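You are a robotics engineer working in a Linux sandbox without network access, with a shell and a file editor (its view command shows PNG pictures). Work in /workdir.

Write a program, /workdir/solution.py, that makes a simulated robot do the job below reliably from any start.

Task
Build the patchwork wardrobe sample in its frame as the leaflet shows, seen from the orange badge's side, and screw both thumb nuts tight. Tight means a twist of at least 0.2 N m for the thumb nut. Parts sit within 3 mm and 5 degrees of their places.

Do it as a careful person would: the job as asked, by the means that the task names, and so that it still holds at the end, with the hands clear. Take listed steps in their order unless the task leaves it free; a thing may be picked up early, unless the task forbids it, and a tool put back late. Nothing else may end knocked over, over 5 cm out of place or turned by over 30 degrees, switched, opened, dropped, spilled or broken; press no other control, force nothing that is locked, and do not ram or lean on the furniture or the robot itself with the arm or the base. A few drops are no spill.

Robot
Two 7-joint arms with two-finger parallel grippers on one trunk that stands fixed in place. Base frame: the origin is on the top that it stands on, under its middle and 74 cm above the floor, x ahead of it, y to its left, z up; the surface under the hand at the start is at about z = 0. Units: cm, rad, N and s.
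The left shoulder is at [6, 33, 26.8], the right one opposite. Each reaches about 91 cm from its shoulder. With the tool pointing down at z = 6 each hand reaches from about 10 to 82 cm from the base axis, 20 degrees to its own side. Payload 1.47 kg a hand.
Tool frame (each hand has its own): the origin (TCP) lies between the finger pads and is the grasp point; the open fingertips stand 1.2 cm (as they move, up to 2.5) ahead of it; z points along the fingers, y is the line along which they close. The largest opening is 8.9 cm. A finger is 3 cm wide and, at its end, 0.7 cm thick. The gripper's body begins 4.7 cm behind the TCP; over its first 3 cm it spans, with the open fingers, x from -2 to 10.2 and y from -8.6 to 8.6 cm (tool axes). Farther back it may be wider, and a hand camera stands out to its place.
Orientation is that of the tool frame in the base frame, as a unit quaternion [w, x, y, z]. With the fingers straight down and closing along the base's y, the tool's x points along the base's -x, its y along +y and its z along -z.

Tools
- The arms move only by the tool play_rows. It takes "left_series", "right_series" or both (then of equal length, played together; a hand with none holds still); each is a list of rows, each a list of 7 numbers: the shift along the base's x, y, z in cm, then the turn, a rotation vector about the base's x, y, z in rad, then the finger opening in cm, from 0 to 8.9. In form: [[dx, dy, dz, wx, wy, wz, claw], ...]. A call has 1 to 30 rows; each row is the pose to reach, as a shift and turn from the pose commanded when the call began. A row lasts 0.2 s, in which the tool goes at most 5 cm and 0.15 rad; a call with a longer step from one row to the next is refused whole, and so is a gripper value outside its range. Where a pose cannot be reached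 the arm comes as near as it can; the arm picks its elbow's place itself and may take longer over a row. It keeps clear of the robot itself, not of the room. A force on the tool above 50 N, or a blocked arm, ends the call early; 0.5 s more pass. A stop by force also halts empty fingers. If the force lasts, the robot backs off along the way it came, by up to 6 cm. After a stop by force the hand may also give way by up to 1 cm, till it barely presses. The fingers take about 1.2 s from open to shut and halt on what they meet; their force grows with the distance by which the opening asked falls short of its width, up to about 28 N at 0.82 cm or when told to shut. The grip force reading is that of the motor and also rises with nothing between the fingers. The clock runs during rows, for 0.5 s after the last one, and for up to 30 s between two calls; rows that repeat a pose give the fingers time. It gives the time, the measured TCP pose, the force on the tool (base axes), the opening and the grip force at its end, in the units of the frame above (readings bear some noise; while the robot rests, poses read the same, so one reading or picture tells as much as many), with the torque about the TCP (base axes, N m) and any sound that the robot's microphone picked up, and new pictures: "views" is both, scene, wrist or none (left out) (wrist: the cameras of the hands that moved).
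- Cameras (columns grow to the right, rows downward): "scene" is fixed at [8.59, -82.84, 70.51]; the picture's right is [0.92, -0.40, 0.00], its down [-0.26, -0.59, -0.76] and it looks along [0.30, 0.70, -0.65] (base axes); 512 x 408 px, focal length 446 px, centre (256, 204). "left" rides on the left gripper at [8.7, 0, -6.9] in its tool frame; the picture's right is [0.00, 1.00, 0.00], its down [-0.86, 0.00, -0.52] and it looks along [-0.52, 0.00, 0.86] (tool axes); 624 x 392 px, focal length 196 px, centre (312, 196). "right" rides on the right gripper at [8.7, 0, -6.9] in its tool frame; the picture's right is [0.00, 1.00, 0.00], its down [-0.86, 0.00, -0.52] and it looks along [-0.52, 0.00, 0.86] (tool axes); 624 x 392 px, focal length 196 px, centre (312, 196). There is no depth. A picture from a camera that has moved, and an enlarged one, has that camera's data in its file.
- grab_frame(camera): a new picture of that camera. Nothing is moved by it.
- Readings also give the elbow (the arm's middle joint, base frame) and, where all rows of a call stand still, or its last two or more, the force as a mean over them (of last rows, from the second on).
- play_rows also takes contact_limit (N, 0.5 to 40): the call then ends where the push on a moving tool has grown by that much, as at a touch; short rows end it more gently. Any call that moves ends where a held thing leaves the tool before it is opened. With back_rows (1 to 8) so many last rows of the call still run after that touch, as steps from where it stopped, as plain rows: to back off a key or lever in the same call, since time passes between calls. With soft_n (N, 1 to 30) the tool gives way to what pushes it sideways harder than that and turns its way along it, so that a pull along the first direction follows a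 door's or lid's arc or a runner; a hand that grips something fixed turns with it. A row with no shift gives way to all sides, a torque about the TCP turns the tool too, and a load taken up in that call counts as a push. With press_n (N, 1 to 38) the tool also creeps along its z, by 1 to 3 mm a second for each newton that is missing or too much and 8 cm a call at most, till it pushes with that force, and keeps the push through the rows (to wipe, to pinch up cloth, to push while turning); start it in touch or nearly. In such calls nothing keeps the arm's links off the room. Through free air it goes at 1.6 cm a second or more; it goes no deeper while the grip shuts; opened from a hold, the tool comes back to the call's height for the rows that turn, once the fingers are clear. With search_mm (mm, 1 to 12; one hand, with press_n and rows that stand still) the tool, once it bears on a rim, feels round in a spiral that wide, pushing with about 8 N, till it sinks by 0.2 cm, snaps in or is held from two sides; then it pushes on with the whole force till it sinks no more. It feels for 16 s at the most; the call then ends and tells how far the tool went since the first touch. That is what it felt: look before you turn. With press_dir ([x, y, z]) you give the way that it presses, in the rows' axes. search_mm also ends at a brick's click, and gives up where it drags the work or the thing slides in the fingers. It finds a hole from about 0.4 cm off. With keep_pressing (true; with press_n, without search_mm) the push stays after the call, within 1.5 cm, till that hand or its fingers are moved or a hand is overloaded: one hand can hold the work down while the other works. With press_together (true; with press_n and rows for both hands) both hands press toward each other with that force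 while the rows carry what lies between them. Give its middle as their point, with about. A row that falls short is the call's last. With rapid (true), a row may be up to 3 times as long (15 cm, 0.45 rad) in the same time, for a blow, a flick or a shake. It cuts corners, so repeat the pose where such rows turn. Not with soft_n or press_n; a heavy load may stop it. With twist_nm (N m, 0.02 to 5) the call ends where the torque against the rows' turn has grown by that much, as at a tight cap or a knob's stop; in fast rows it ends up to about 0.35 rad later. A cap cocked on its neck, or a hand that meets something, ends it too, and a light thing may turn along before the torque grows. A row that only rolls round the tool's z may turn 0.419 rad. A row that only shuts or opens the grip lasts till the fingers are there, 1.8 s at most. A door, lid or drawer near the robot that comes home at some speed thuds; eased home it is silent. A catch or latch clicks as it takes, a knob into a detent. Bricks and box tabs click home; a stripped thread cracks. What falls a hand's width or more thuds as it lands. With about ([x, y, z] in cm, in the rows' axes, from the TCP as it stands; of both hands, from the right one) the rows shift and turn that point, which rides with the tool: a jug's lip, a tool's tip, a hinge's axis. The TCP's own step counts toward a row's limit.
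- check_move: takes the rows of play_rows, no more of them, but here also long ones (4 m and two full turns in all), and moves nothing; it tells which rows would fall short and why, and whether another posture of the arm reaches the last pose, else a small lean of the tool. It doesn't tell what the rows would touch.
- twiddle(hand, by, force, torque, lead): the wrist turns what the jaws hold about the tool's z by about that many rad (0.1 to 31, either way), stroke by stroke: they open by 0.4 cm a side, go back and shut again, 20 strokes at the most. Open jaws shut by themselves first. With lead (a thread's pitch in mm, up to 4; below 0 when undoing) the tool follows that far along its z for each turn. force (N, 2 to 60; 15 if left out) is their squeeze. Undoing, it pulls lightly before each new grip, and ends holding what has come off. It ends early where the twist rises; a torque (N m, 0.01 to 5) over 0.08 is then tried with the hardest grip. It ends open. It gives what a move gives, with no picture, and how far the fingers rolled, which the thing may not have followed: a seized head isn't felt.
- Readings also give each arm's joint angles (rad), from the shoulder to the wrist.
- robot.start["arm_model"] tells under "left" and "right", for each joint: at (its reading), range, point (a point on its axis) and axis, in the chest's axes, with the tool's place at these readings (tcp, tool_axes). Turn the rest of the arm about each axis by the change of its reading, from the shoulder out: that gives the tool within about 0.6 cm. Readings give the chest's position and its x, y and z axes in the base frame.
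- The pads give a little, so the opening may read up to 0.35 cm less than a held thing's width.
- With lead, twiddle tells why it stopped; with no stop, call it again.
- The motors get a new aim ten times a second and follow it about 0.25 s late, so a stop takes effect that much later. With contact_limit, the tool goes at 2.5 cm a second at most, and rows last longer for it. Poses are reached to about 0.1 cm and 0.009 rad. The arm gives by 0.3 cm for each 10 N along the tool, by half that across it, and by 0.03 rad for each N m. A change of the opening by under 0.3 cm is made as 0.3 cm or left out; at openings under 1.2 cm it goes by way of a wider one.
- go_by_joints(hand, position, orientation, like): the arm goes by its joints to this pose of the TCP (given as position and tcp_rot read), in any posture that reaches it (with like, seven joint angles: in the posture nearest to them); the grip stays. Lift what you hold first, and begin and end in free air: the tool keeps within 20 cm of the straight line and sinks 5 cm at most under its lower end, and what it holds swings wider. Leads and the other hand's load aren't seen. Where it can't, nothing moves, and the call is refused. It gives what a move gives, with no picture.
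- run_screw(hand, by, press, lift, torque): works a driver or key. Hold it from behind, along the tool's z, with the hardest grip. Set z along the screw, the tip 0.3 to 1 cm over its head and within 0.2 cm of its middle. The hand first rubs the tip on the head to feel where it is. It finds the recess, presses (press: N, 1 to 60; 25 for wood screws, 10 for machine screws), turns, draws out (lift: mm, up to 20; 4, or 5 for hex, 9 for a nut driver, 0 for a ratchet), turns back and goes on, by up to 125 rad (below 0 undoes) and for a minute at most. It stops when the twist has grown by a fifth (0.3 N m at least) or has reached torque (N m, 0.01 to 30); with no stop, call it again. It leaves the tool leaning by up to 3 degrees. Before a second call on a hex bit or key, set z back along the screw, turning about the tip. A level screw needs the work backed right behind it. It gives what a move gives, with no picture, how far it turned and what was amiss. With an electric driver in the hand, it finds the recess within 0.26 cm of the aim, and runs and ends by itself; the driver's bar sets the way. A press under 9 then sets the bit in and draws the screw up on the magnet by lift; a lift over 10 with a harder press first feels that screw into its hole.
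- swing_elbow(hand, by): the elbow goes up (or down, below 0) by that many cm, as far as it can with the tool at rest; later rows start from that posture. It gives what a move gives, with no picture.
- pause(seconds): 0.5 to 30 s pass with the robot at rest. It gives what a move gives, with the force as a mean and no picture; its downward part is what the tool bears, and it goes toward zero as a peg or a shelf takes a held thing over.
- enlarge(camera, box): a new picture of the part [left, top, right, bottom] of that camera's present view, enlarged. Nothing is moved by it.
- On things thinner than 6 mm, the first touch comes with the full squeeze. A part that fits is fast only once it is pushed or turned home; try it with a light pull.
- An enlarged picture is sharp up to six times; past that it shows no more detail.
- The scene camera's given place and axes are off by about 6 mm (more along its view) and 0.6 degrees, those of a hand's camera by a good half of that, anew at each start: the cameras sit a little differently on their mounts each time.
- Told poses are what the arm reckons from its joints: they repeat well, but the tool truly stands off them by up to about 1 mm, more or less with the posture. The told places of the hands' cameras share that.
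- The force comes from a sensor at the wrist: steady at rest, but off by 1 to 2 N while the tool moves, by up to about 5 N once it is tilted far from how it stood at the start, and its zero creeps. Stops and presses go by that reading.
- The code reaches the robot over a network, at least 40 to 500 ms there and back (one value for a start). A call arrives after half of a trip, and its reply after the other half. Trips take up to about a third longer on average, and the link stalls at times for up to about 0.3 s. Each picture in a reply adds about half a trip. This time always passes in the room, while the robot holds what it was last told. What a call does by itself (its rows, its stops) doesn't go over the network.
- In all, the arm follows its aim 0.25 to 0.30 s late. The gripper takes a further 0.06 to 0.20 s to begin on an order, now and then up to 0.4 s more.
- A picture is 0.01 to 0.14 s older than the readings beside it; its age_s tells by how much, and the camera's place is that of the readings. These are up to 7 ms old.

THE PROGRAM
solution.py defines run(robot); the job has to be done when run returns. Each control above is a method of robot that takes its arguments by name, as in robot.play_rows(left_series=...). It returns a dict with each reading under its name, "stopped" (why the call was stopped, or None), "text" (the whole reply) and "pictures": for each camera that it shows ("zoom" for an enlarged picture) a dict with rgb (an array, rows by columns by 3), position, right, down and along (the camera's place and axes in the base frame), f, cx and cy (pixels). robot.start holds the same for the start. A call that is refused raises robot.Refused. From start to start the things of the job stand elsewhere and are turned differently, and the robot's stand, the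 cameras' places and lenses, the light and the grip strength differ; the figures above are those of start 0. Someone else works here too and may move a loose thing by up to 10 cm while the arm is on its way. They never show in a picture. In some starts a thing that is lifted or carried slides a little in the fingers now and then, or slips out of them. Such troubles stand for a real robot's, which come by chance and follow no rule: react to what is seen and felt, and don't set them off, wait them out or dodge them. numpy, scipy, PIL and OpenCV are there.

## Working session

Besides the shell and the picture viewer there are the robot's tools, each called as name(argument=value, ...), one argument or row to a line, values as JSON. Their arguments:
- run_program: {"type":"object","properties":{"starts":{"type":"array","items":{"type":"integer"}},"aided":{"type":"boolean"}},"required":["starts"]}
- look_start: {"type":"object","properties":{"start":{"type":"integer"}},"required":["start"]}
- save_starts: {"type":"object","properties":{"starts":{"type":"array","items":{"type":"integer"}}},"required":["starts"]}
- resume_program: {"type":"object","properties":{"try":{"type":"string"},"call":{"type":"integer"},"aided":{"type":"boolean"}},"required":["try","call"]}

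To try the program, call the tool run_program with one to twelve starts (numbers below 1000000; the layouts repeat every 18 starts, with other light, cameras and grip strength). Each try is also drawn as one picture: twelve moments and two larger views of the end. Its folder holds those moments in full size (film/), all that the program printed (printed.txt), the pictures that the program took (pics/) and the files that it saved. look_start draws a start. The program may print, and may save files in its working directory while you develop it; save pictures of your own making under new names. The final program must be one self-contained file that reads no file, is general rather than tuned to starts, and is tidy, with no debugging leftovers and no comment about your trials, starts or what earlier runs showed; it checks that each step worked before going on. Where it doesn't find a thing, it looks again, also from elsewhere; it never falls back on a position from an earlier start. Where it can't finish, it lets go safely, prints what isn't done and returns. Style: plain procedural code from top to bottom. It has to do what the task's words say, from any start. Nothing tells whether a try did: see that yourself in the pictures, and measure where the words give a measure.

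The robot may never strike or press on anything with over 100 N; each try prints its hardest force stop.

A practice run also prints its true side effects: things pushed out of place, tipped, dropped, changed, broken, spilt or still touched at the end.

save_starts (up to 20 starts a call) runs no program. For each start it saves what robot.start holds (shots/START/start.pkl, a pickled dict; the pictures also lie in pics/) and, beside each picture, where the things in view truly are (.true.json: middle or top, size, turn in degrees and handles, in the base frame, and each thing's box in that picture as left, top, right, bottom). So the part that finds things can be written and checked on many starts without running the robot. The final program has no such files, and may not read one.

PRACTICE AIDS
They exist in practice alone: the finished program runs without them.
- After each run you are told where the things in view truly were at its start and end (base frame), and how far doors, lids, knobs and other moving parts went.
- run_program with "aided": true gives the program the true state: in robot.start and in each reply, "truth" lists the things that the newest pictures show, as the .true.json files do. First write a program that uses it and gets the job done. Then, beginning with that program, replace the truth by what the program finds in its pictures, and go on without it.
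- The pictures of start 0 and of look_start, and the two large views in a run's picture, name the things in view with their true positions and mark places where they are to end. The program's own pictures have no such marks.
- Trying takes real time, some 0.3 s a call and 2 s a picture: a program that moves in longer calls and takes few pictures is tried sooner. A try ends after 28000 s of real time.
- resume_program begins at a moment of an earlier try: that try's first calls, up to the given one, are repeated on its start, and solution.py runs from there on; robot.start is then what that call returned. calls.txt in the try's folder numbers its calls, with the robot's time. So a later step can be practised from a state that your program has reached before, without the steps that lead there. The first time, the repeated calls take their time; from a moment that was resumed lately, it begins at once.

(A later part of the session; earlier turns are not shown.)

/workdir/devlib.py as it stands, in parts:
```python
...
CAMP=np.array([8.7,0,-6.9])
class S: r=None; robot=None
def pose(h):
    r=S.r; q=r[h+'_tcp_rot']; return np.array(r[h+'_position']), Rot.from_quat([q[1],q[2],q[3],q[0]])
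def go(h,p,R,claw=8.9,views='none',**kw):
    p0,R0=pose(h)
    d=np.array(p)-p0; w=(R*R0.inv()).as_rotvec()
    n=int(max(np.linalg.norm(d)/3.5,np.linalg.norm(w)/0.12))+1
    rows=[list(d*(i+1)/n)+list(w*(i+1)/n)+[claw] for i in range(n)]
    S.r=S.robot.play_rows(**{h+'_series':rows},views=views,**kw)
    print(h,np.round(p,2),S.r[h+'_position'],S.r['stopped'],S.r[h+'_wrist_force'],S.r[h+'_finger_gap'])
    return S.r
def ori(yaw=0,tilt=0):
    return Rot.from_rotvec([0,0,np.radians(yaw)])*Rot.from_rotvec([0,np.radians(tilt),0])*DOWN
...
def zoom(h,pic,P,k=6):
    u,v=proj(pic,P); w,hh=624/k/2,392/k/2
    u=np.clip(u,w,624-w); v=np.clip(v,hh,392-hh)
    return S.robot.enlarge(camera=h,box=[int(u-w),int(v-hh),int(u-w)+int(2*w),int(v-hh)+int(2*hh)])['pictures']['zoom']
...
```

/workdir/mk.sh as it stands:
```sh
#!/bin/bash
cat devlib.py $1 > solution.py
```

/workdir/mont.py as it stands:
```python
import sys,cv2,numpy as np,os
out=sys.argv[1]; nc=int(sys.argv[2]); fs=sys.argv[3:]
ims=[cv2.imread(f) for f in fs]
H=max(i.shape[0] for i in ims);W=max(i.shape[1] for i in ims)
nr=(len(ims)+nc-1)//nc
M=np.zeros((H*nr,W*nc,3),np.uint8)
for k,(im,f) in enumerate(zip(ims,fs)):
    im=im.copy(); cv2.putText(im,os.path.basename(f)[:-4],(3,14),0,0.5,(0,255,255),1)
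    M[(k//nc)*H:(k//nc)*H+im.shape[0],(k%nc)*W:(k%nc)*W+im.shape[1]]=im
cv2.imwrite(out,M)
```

View /tmp/a.png

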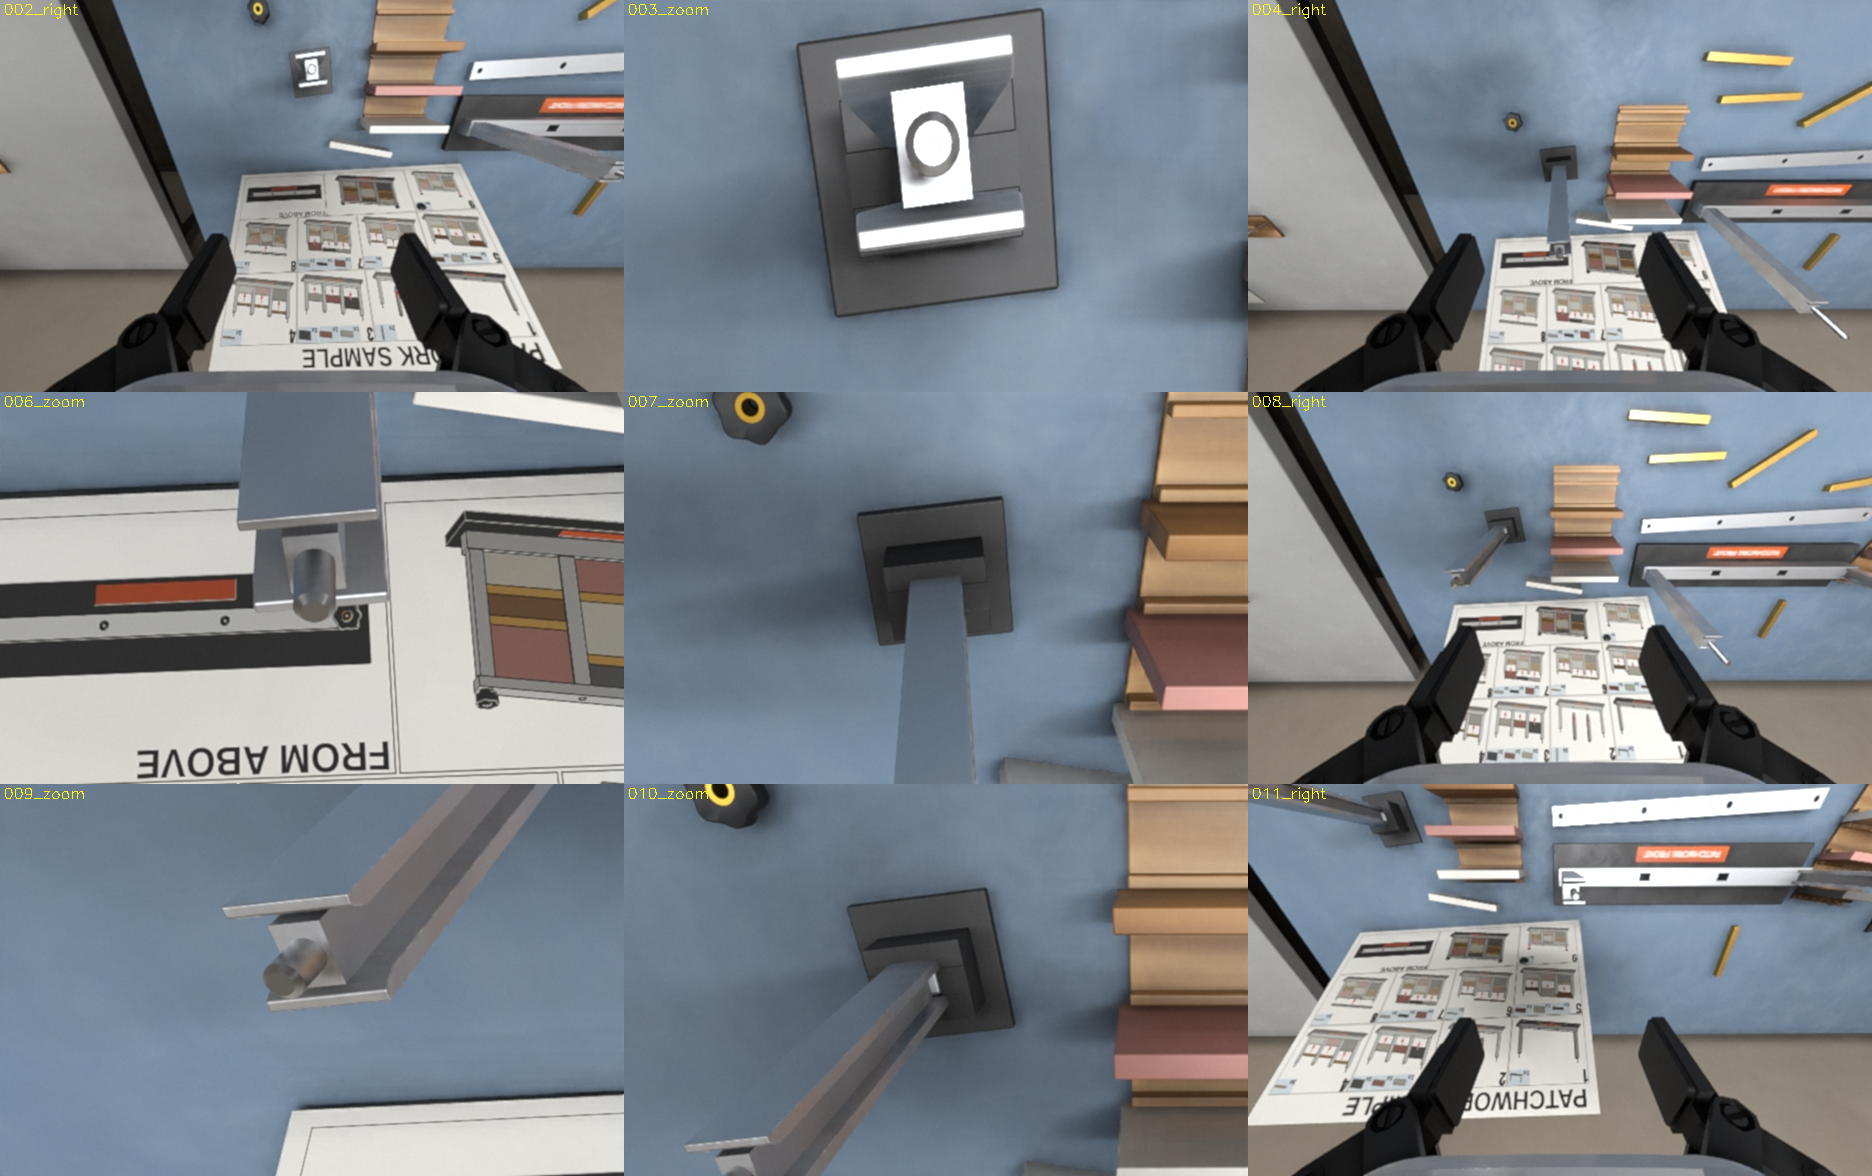

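View /tmp/b.png

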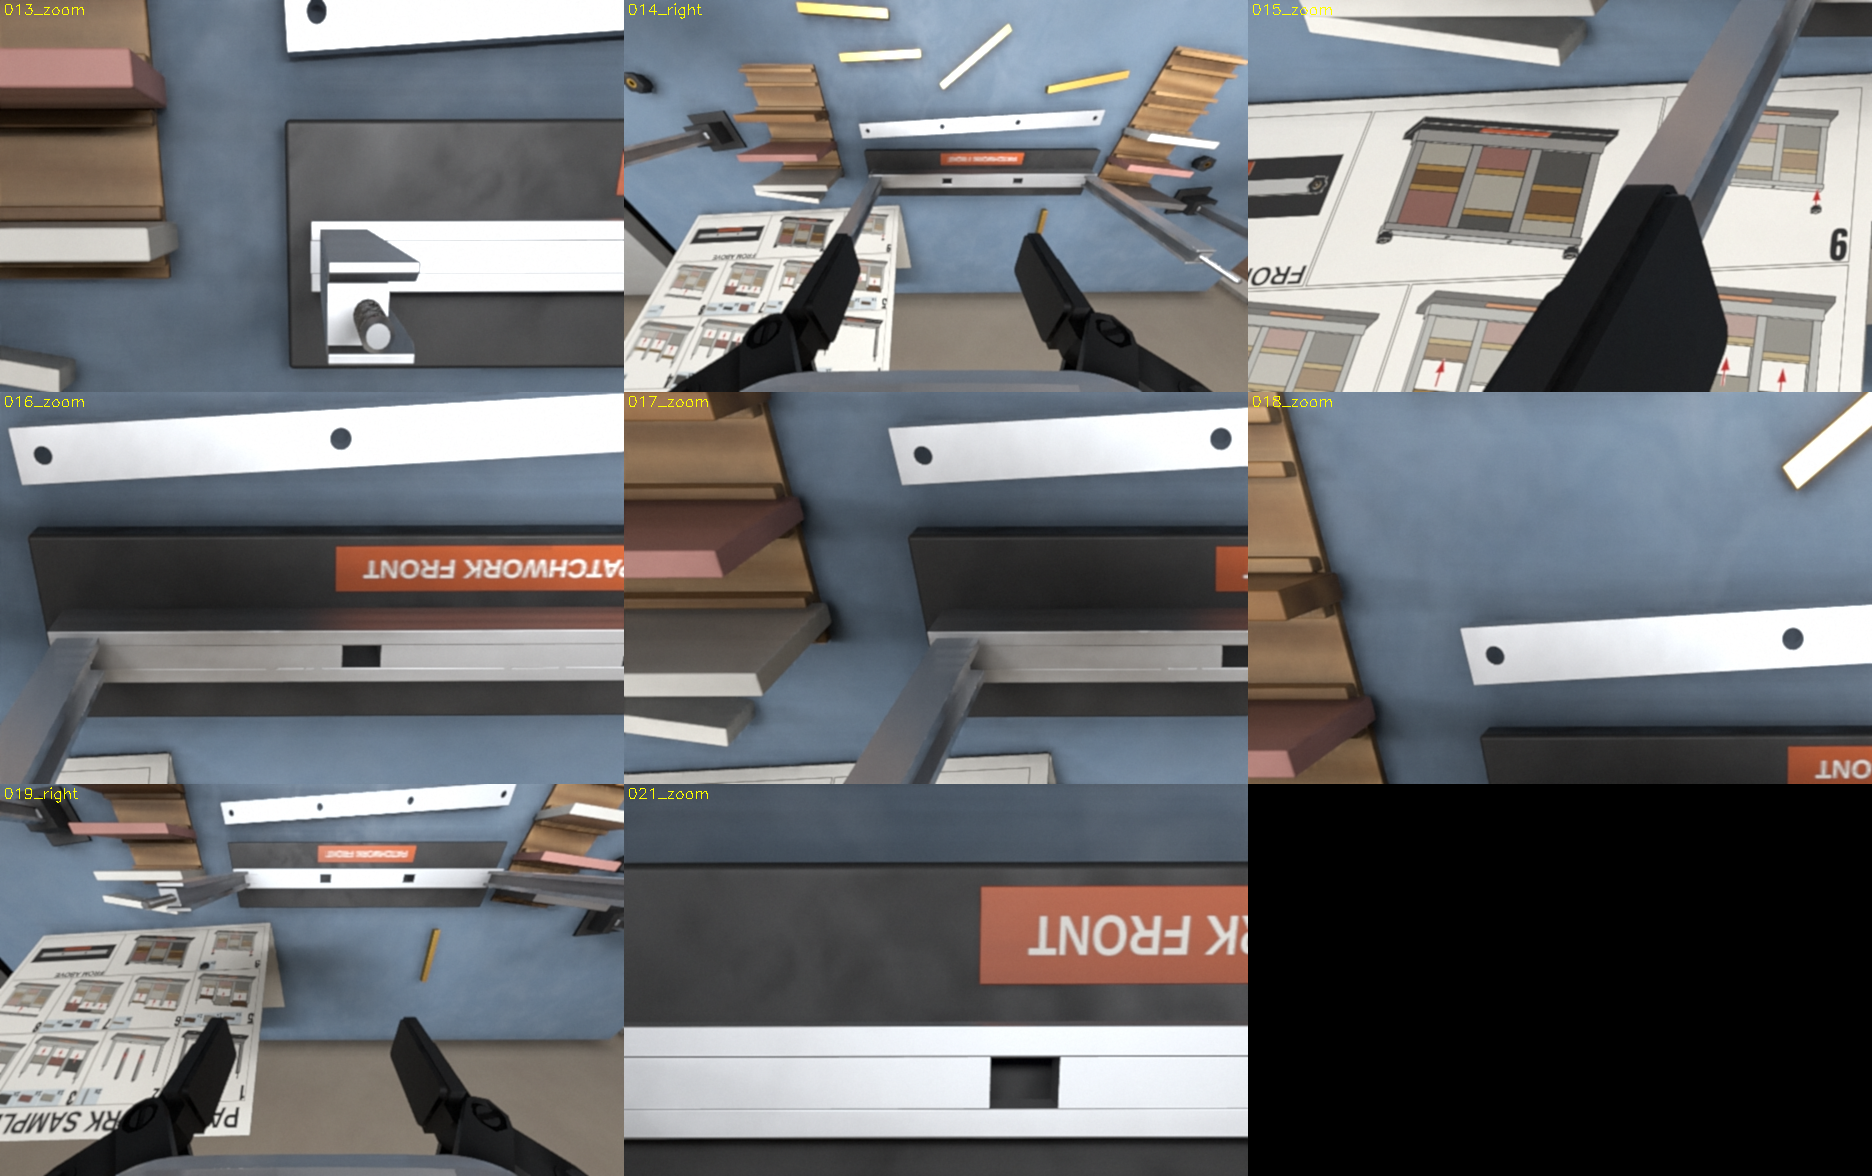

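```bash
cd /workdir; python3 mont.py /tmp/a.png 3 shots/{1,3,4,5,7,8,9,10,11}/pics/000_left.png; python3 mont.py /tmp/b.png 3 shots/{9,10,11,12,13,14,15,16,17}/pics/000_right.png; grep -o '{"name": "top rail"[^}]*}' shots/9/pics/*.true.json; cat runs/006_start0/calls.txt; ls -l --time-style=full-iso runs/006_start0/pics | head -50
```

```text
shots/9/pics/000_left.true.json:{"name": "top rail", "centre": [21.6, -1.0, 0.7], "size": [38.0, 2.2, 1.3], "yaw": -90.0, "tilt": 0, "foot_top_z": [0.0, 1.3]}
shots/9/pics/000_right.true.json:{"name": "top rail", "centre": [21.6, -1.0, 0.7], "size": [38.0, 2.2, 1.3], "yaw": -90.0, "tilt": 0, "foot_top_z": [0.0, 1.3]}
shots/9/pics/000_scene.true.json:{"name": "top rail", "centre": [21.6, -1.0, 0.7], "size": [38.0, 2.2, 1.3], "yaw": -90.0, "tilt": 0, "foot_top_z": [0.0, 1.3], "box": [282, 194, 304, 214]}
1 1.7 s play_rows
2 4.2 s play_rows
3 4.5 s enlarge
4 6.3 s play_rows
5 6.6 s enlarge
6 6.9 s enlarge
7 9.4 s play_rows
8 9.8 s enlarge
9 10.1 s enlarge
10 12.2 s play_rows
11 12.5 s enlarge
12 15.4 s play_rows
13 15.7 s enlarge
14 16.0 s enlarge
15 16.3 s enlarge
16 16.6 s enlarge
17 19.2 s play_rows
18 19.5 s enlarge
total 5624
-rw-r--r-- 1 agent agent    192 1970-01-01 00:00:00.000000000 +0000 000_left.json
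-rw-r--r-- 1 agent agent 329377 1970-01-01 00:00:00.000000000 +0000 000_left.png
-rw-r--r-- 1 agent agent    192 1970-01-01 00:00:00.000000000 +0000 000_right.json
-rw-r--r-- 1 agent agent 308625 1970-01-01 00:00:00.000000000 +0000 000_right.png
-rw-r--r-- 1 agent agent    194 1970-01-01 00:00:00.000000000 +0000 000_scene.json
-rw-r--r-- 1 agent agent 361492 1970-01-01 00:00:00.000000000 +0000 000_scene.png
-rw-r--r-- 1 agent agent    193 1970-01-01 00:00:00.000000000 +0000 002_right.json
-rw-r--r-- 1 agent agent 302236 1970-01-01 00:00:00.000000000 +0000 002_right.png
-rw-r--r-- 1 agent agent    194 1970-01-01 00:00:00.000000000 +0000 003_zoom.json
-rw-r--r-- 1 agent agent 250773 1970-01-01 00:00:00.000000000 +0000 003_zoom.png
-rw-r--r-- 1 agent agent    191 1970-01-01 00:00:00.000000000 +0000 004_right.json
-rw-r--r-- 1 agent agent 295675 1970-01-01 00:00:00.000000000 +0000 004_right.png
-rw-r--r-- 1 agent agent    192 1970-01-01 00:00:00.000000000 +0000 006_zoom.json
-rw-r--r-- 1 agent agent 267290 1970-01-01 00:00:00.000000000 +0000 006_zoom.png
-rw-r--r-- 1 agent agent    192 1970-01-01 00:00:00.000000000 +0000 007_zoom.json
-rw-r--r-- 1 agent agent 252790 1970-01-01 00:00:00.000000000 +0000 007_zoom.png
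-rw-r--r-- 1 agent agent    194 1970-01-01 00:00:00.000000000 +0000 008_right.json
-rw-r--r-- 1 agent agent 301220 1970-01-01 00:00:00.000000000 +0000 008_right.png
-rw-r--r-- 1 agent agent    194 1970-01-01 00:00:00.000000000 +0000 009_zoom.json
-rw-r--r-- 1 agent agent 248911 1970-01-01 00:00:00.000000000 +0000 009_zoom.png
-rw-r--r-- 1 agent agent    193 1970-01-01 00:00:00.000000000 +0000 010_zoom.json
-rw-r--r-- 1 agent agent 254320 1970-01-01 00:00:00.000000000 +0000 010_zoom.png
-rw-r--r-- 1 agent agent    192 1970-01-01 00:00:00.000000000 +0000 011_right.json
-rw-r--r-- 1 agent agent 302792 1970-01-01 00:00:00.000000000 +0000 011_right.png
-rw-r--r-- 1 agent agent    192 1970-01-01 00:00:00.000000000 +0000 013_zoom.json
-rw-r--r-- 1 agent agent 245231 1970-01-01 00:00:00.000000000 +0000 013_zoom.png
-rw-r--r-- 1 agent agent    193 1970-01-01 00:00:00.000000000 +0000 014_right.json
-rw-r--r-- 1 agent agent 310564 1970-01-01 00:00:00.000000000 +0000 014_right.png
-rw-r--r-- 1 agent agent    192 1970-01-01 00:00:00.000000000 +0000 015_zoom.json
-rw-r--r-- 1 agent agent 293072 1970-01-01 00:00:00.000000000 +0000 015_zoom.png
-rw-r--r-- 1 agent agent    193 1970-01-01 00:00:00.000000000 +0000 016_zoom.json
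-rw-r--r-- 1 agent agent 254401 1970-01-01 00:00:00.000000000 +0000 016_zoom.png
-rw-r--r-- 1 agent agent    193 1970-01-01 00:00:00.000000000 +0000 017_zoom.json
-rw-r--r-- 1 agent agent 257146 1970-01-01 00:00:00.000000000 +0000 017_zoom.png
-rw-r--r-- 1 agent agent    193 1970-01-01 00:00:00.000000000 +0000 018_zoom.json
-rw-r--r-- 1 agent agent 257013 1970-01-01 00:00:00.000000000 +0000 018_zoom.png
-rw-r--r-- 1 agent agent    191 1970-01-01 00:00:00.000000000 +0000 019_right.json
-rw-r--r-- 1 agent agent 302357 1970-01-01 00:00:00.000000000 +0000 019_right.png
-rw-r--r-- 1 agent agent    191 1970-01-01 00:00:00.000000000 +0000 021_zoom.json
-rw-r--r-- 1 agent agent 243529 1970-01-01 00:00:00.000000000 +0000 021_zoom.png
```

View /tmp/a.png

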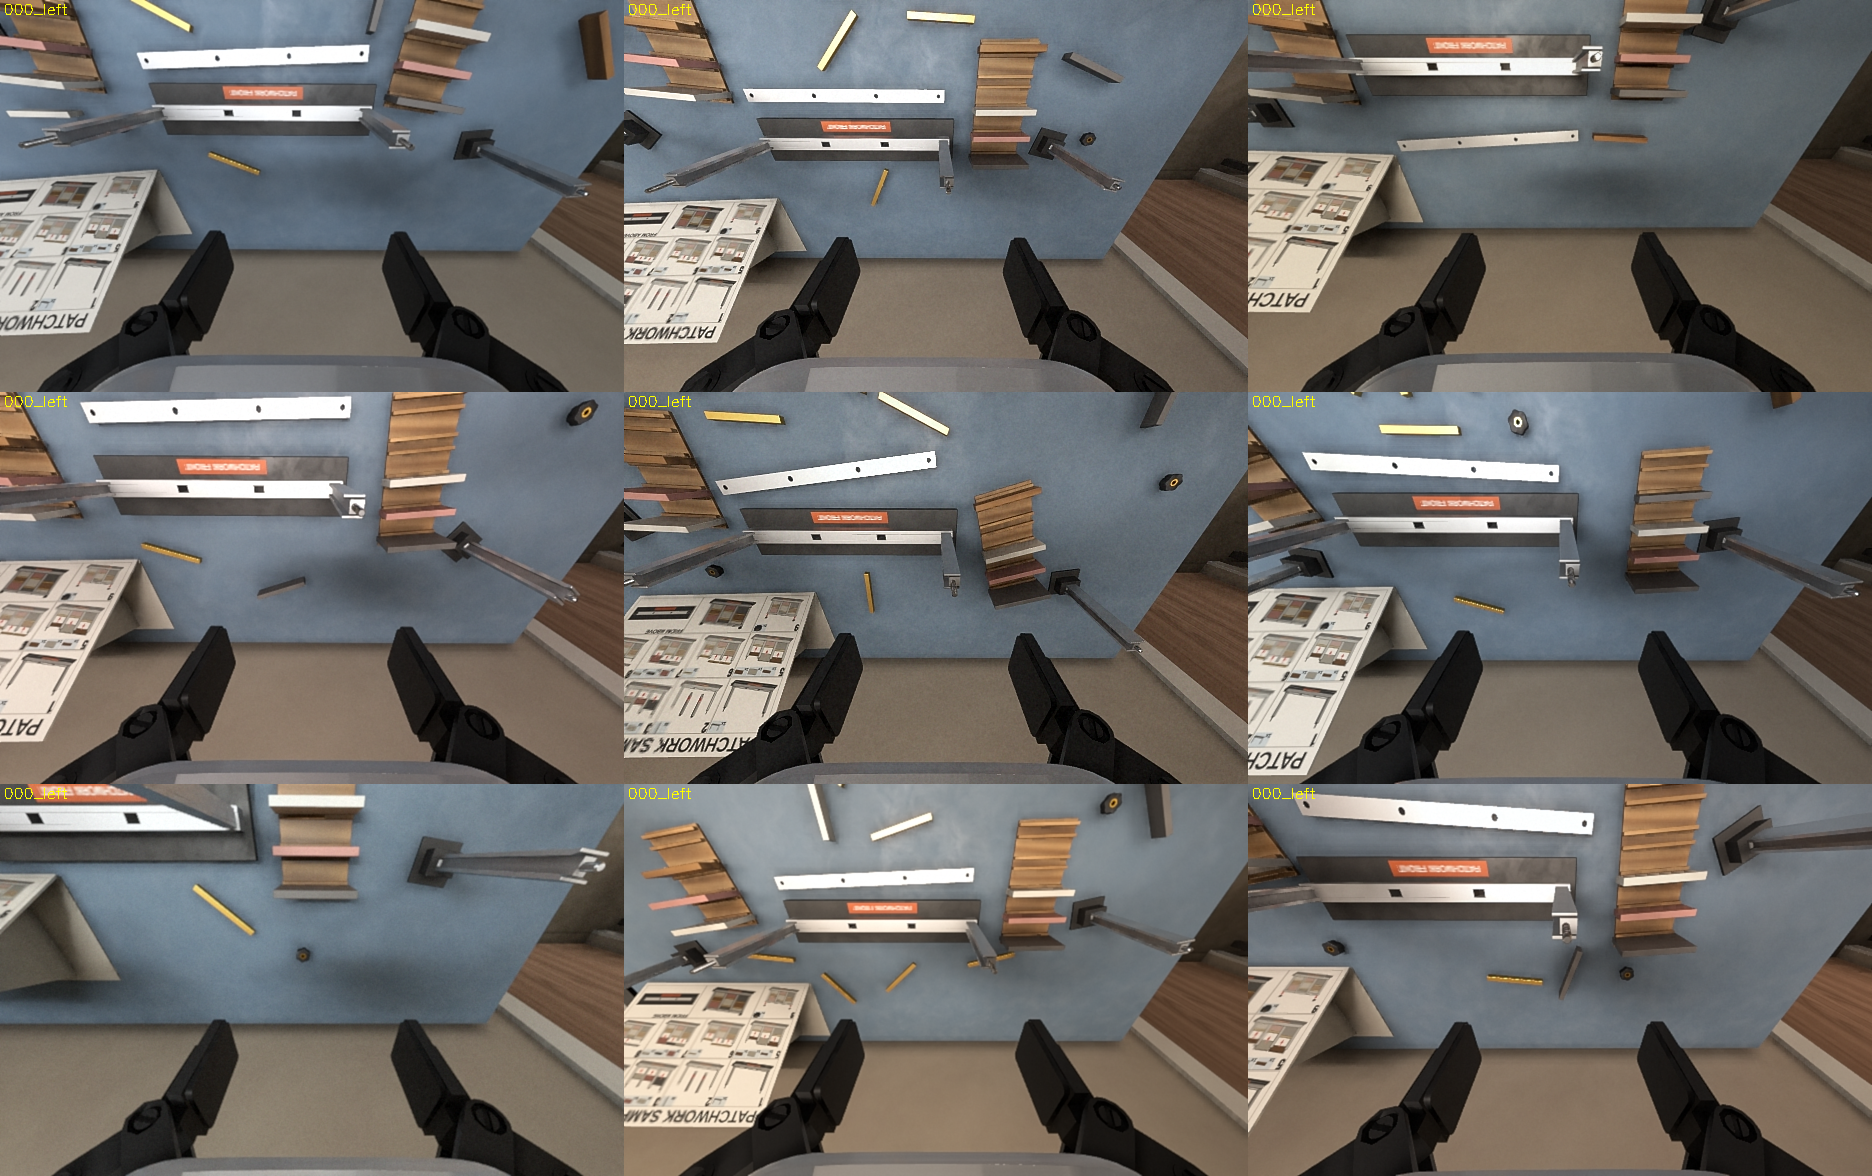

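View /tmp/b.png

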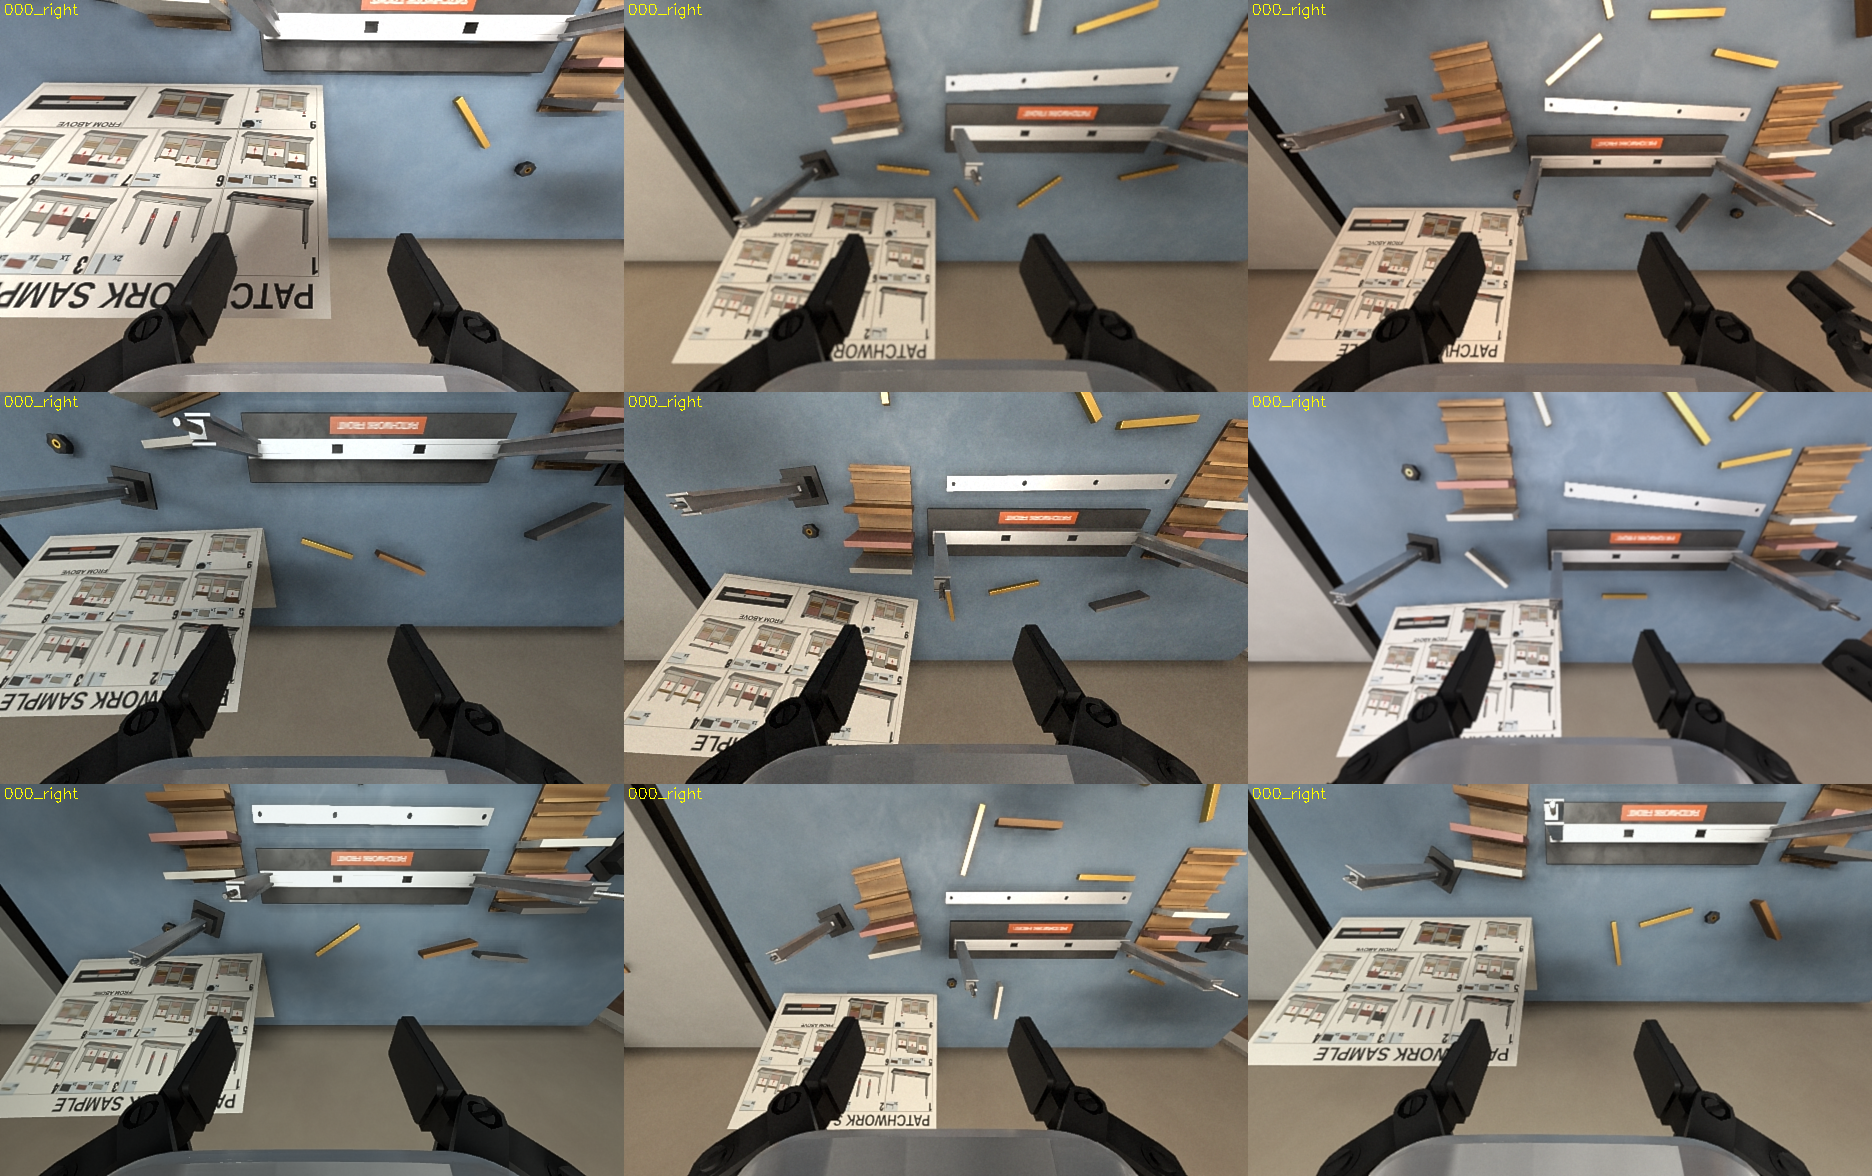

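```bash
cd /workdir; cat >> devlib.py <<'E'
def goyaw(h,p,yaw0,yaw1,tilt=0,views='wrist',claw=8.9):
    p0,R0=pose(h); n=int(abs(yaw1-yaw0)//120)+1
    for i in range(1,n+1):
        go(h,p0+(np.array(p)-p0)*i/n,ori(yaw0+(yaw1-yaw0)*i/n,tilt if i==n else 0),claw,views=views if i==n else 'none')
    return S.r['pictures'].get(h)
def still(h,claw=8.9,views='wrist'):
    S.r=S.robot.play_rows(**{h+'_series':[[0]*6+[claw]]*2},views=views)
    return S.r['pictures'].get(h)
import pickle
LOG=[]
def keep(tag,pic):
    LOG.append((tag,pic,{k:v for k,v in S.r.items() if k!='pictures'})); return pic
def dump(): pickle.dump(LOG,open('log.pkl','wb'))
E
cat > e2.py <<'E'
def run(robot):
    S.robot=robot; S.r=robot.start
    go('left',[20,60,40],ori(60))
    h='right'; y0=0
    for c,yaw,tilt in [([30,3,42],0,0),([40,-12,42],-50,0),([40,18,42],-90,0),([52,2,42],-180,0),([40,-14,42],-270,0),([25,-15,42],-320,0),([40,3,45],-90,25),([30,-12,42],-20,-15)]:
        R=ori(yaw,tilt)
        goyaw(h,np.array(c)-R.apply(CAMP),y0,yaw,tilt,views='none'); y0=yaw
        p=keep('wide',still(h))
        keep('z2',zoom(h,p,[40,2.5,2],2.5))
        keep('postR',zoom(h,p,[40,-15.5,20],6))
        keep('postL',zoom(h,p,[40,20.5,20],6))
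    dump()
E
./mk.sh e2.py
```

```text
(no output)
```

run_program(
  starts=[0],
)

```text
start 0: the program ran to its end; ended at 49 s after 42 calls; force stops 0; side effects: none; picture: runs/007_start0/film.png
truly, at the start (base frame, cm): grooved stile middle [47.1, 47.2, 10.6], turned -84.0 degrees; grooved stile middle [33.2, -39.6, 10.6], turned -83.0 degrees; tall panel middle [43.2, 31.4, 4.0], turned -97.0 degrees; trim strip middle [26.2, 18.0, 0.6], turned -80.0 degrees; medium panel middle [30.3, -26.0, 2.8], turned -90.0 degrees; trim strip middle [23.0, -11.3, 0.6], turned -88.0 degrees; low panel middle [44.3, -31.1, 1.4], turned -100.0 degrees; medium panel middle [38.4, 32.0, 2.8], turned -97.0 degrees; trim strip middle [18.5, -15.2, 0.6], turned -93.0 degrees; tall panel middle [39.9, -26.0, 4.0], turned -90.0 degrees; trim strip middle [54.4, 18.9, 0.6], turned 4.0 degrees; low panel middle [9.9, 17.1, 1.4], turned 75.0 degrees; medium panel middle [33.7, 32.6, 2.8], turned -97.0 degrees; trim strip middle [23.4, 1.3, 0.6], turned 127.0 degrees; low panel middle [23.2, 52.0, 1.4], turned -175.0 degrees; tall panel middle [35.1, -26.0, 4.0], turned -90.0 degrees
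truly, at the end (base frame, cm): grooved stile middle [47.1, 47.2, 10.6], turned -84.0 degrees; grooved stile middle [33.2, -39.6, 10.6], turned -83.0 degrees; tall panel middle [43.2, 31.4, 4.0], turned -97.0 degrees; trim strip middle [26.2, 18.0, 0.6], turned -80.0 degrees; medium panel middle [30.3, -26.0, 2.8], turned -90.0 degrees; trim strip middle [23.0, -11.3, 0.6], turned -88.0 degrees; low panel middle [44.3, -31.1, 1.4], turned -100.0 degrees; medium panel middle [38.4, 32.0, 2.8], turned -97.0 degrees; trim strip middle [18.5, -15.2, 0.6], turned -93.0 degrees; tall panel middle [39.9, -26.0, 4.0], turned -90.0 degrees; trim strip middle [54.4, 18.9, 0.6], turned 4.0 degrees; low panel middle [9.9, 17.1, 1.4], turned 75.0 degrees; medium panel middle [33.7, 32.6, 2.8], turned -97.0 degrees; trim strip middle [23.4, 1.3, 0.6], turned 127.0 degrees; low panel middle [23.2, 52.0, 1.4], turned -175.0 degrees; tall panel middle [35.1, -26.0, 4.0], turned -90.0 degrees
left [20 60 40] [19.96, 59.98, 39.97] None [-0.1, 0.2, -0.6] 8.88
right [38.7  3.  35.1] [38.67, 3.02, 35.07] None [0.0, -0.5, -0.1] 8.88
right [ 45.59 -18.66  35.1 ] [45.62, -18.67, 35.17] None [-0.4, -0.1, -0.5] 8.88
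right [40.   9.3 35.1] [40.05, 9.31, 35.12] None [-0.3, -0.2, -0.1] 8.88
right [43.3  2.  35.1] [43.34, 1.92, 35.06] None [0.2, -0.4, -0.6] 8.88
right [40.  -5.3 35.1] [39.91, -5.26, 35.1] None [-0.2, -0.5, -0.6] 8.88
right [31.66 -9.41 35.1 ] [31.74, -9.43, 35.12] None [0.3, 0.2, -0.3] 8.88
right [35.87 -5.7  35.09] [35.87, -5.66, 35.08] None [0.1, -0.2, -0.6] 8.88
right [40.   -1.97 35.07] [40.03, -1.99, 35.07] None [0.5, 0.0, -0.3] 8.88
right [ 39.57 -15.48  37.59] [39.53, -15.45, 37.56] None [-0.1, -0.1, -0.3] 8.88
```

```bash
cd /workdir; ls runs/007_start0; ls runs/007_start0/pics/*.png | tail -n +4 > /tmp/l; python3 mont.py /tmp/a.png 4 $(head -16 /tmp/l); python3 mont.py /tmp/b.png 4 $(tail -n +17 /tmp/l)
```

```text
calls.txt
film
film.png
log.pkl
pics
printed.txt
solution.py
```

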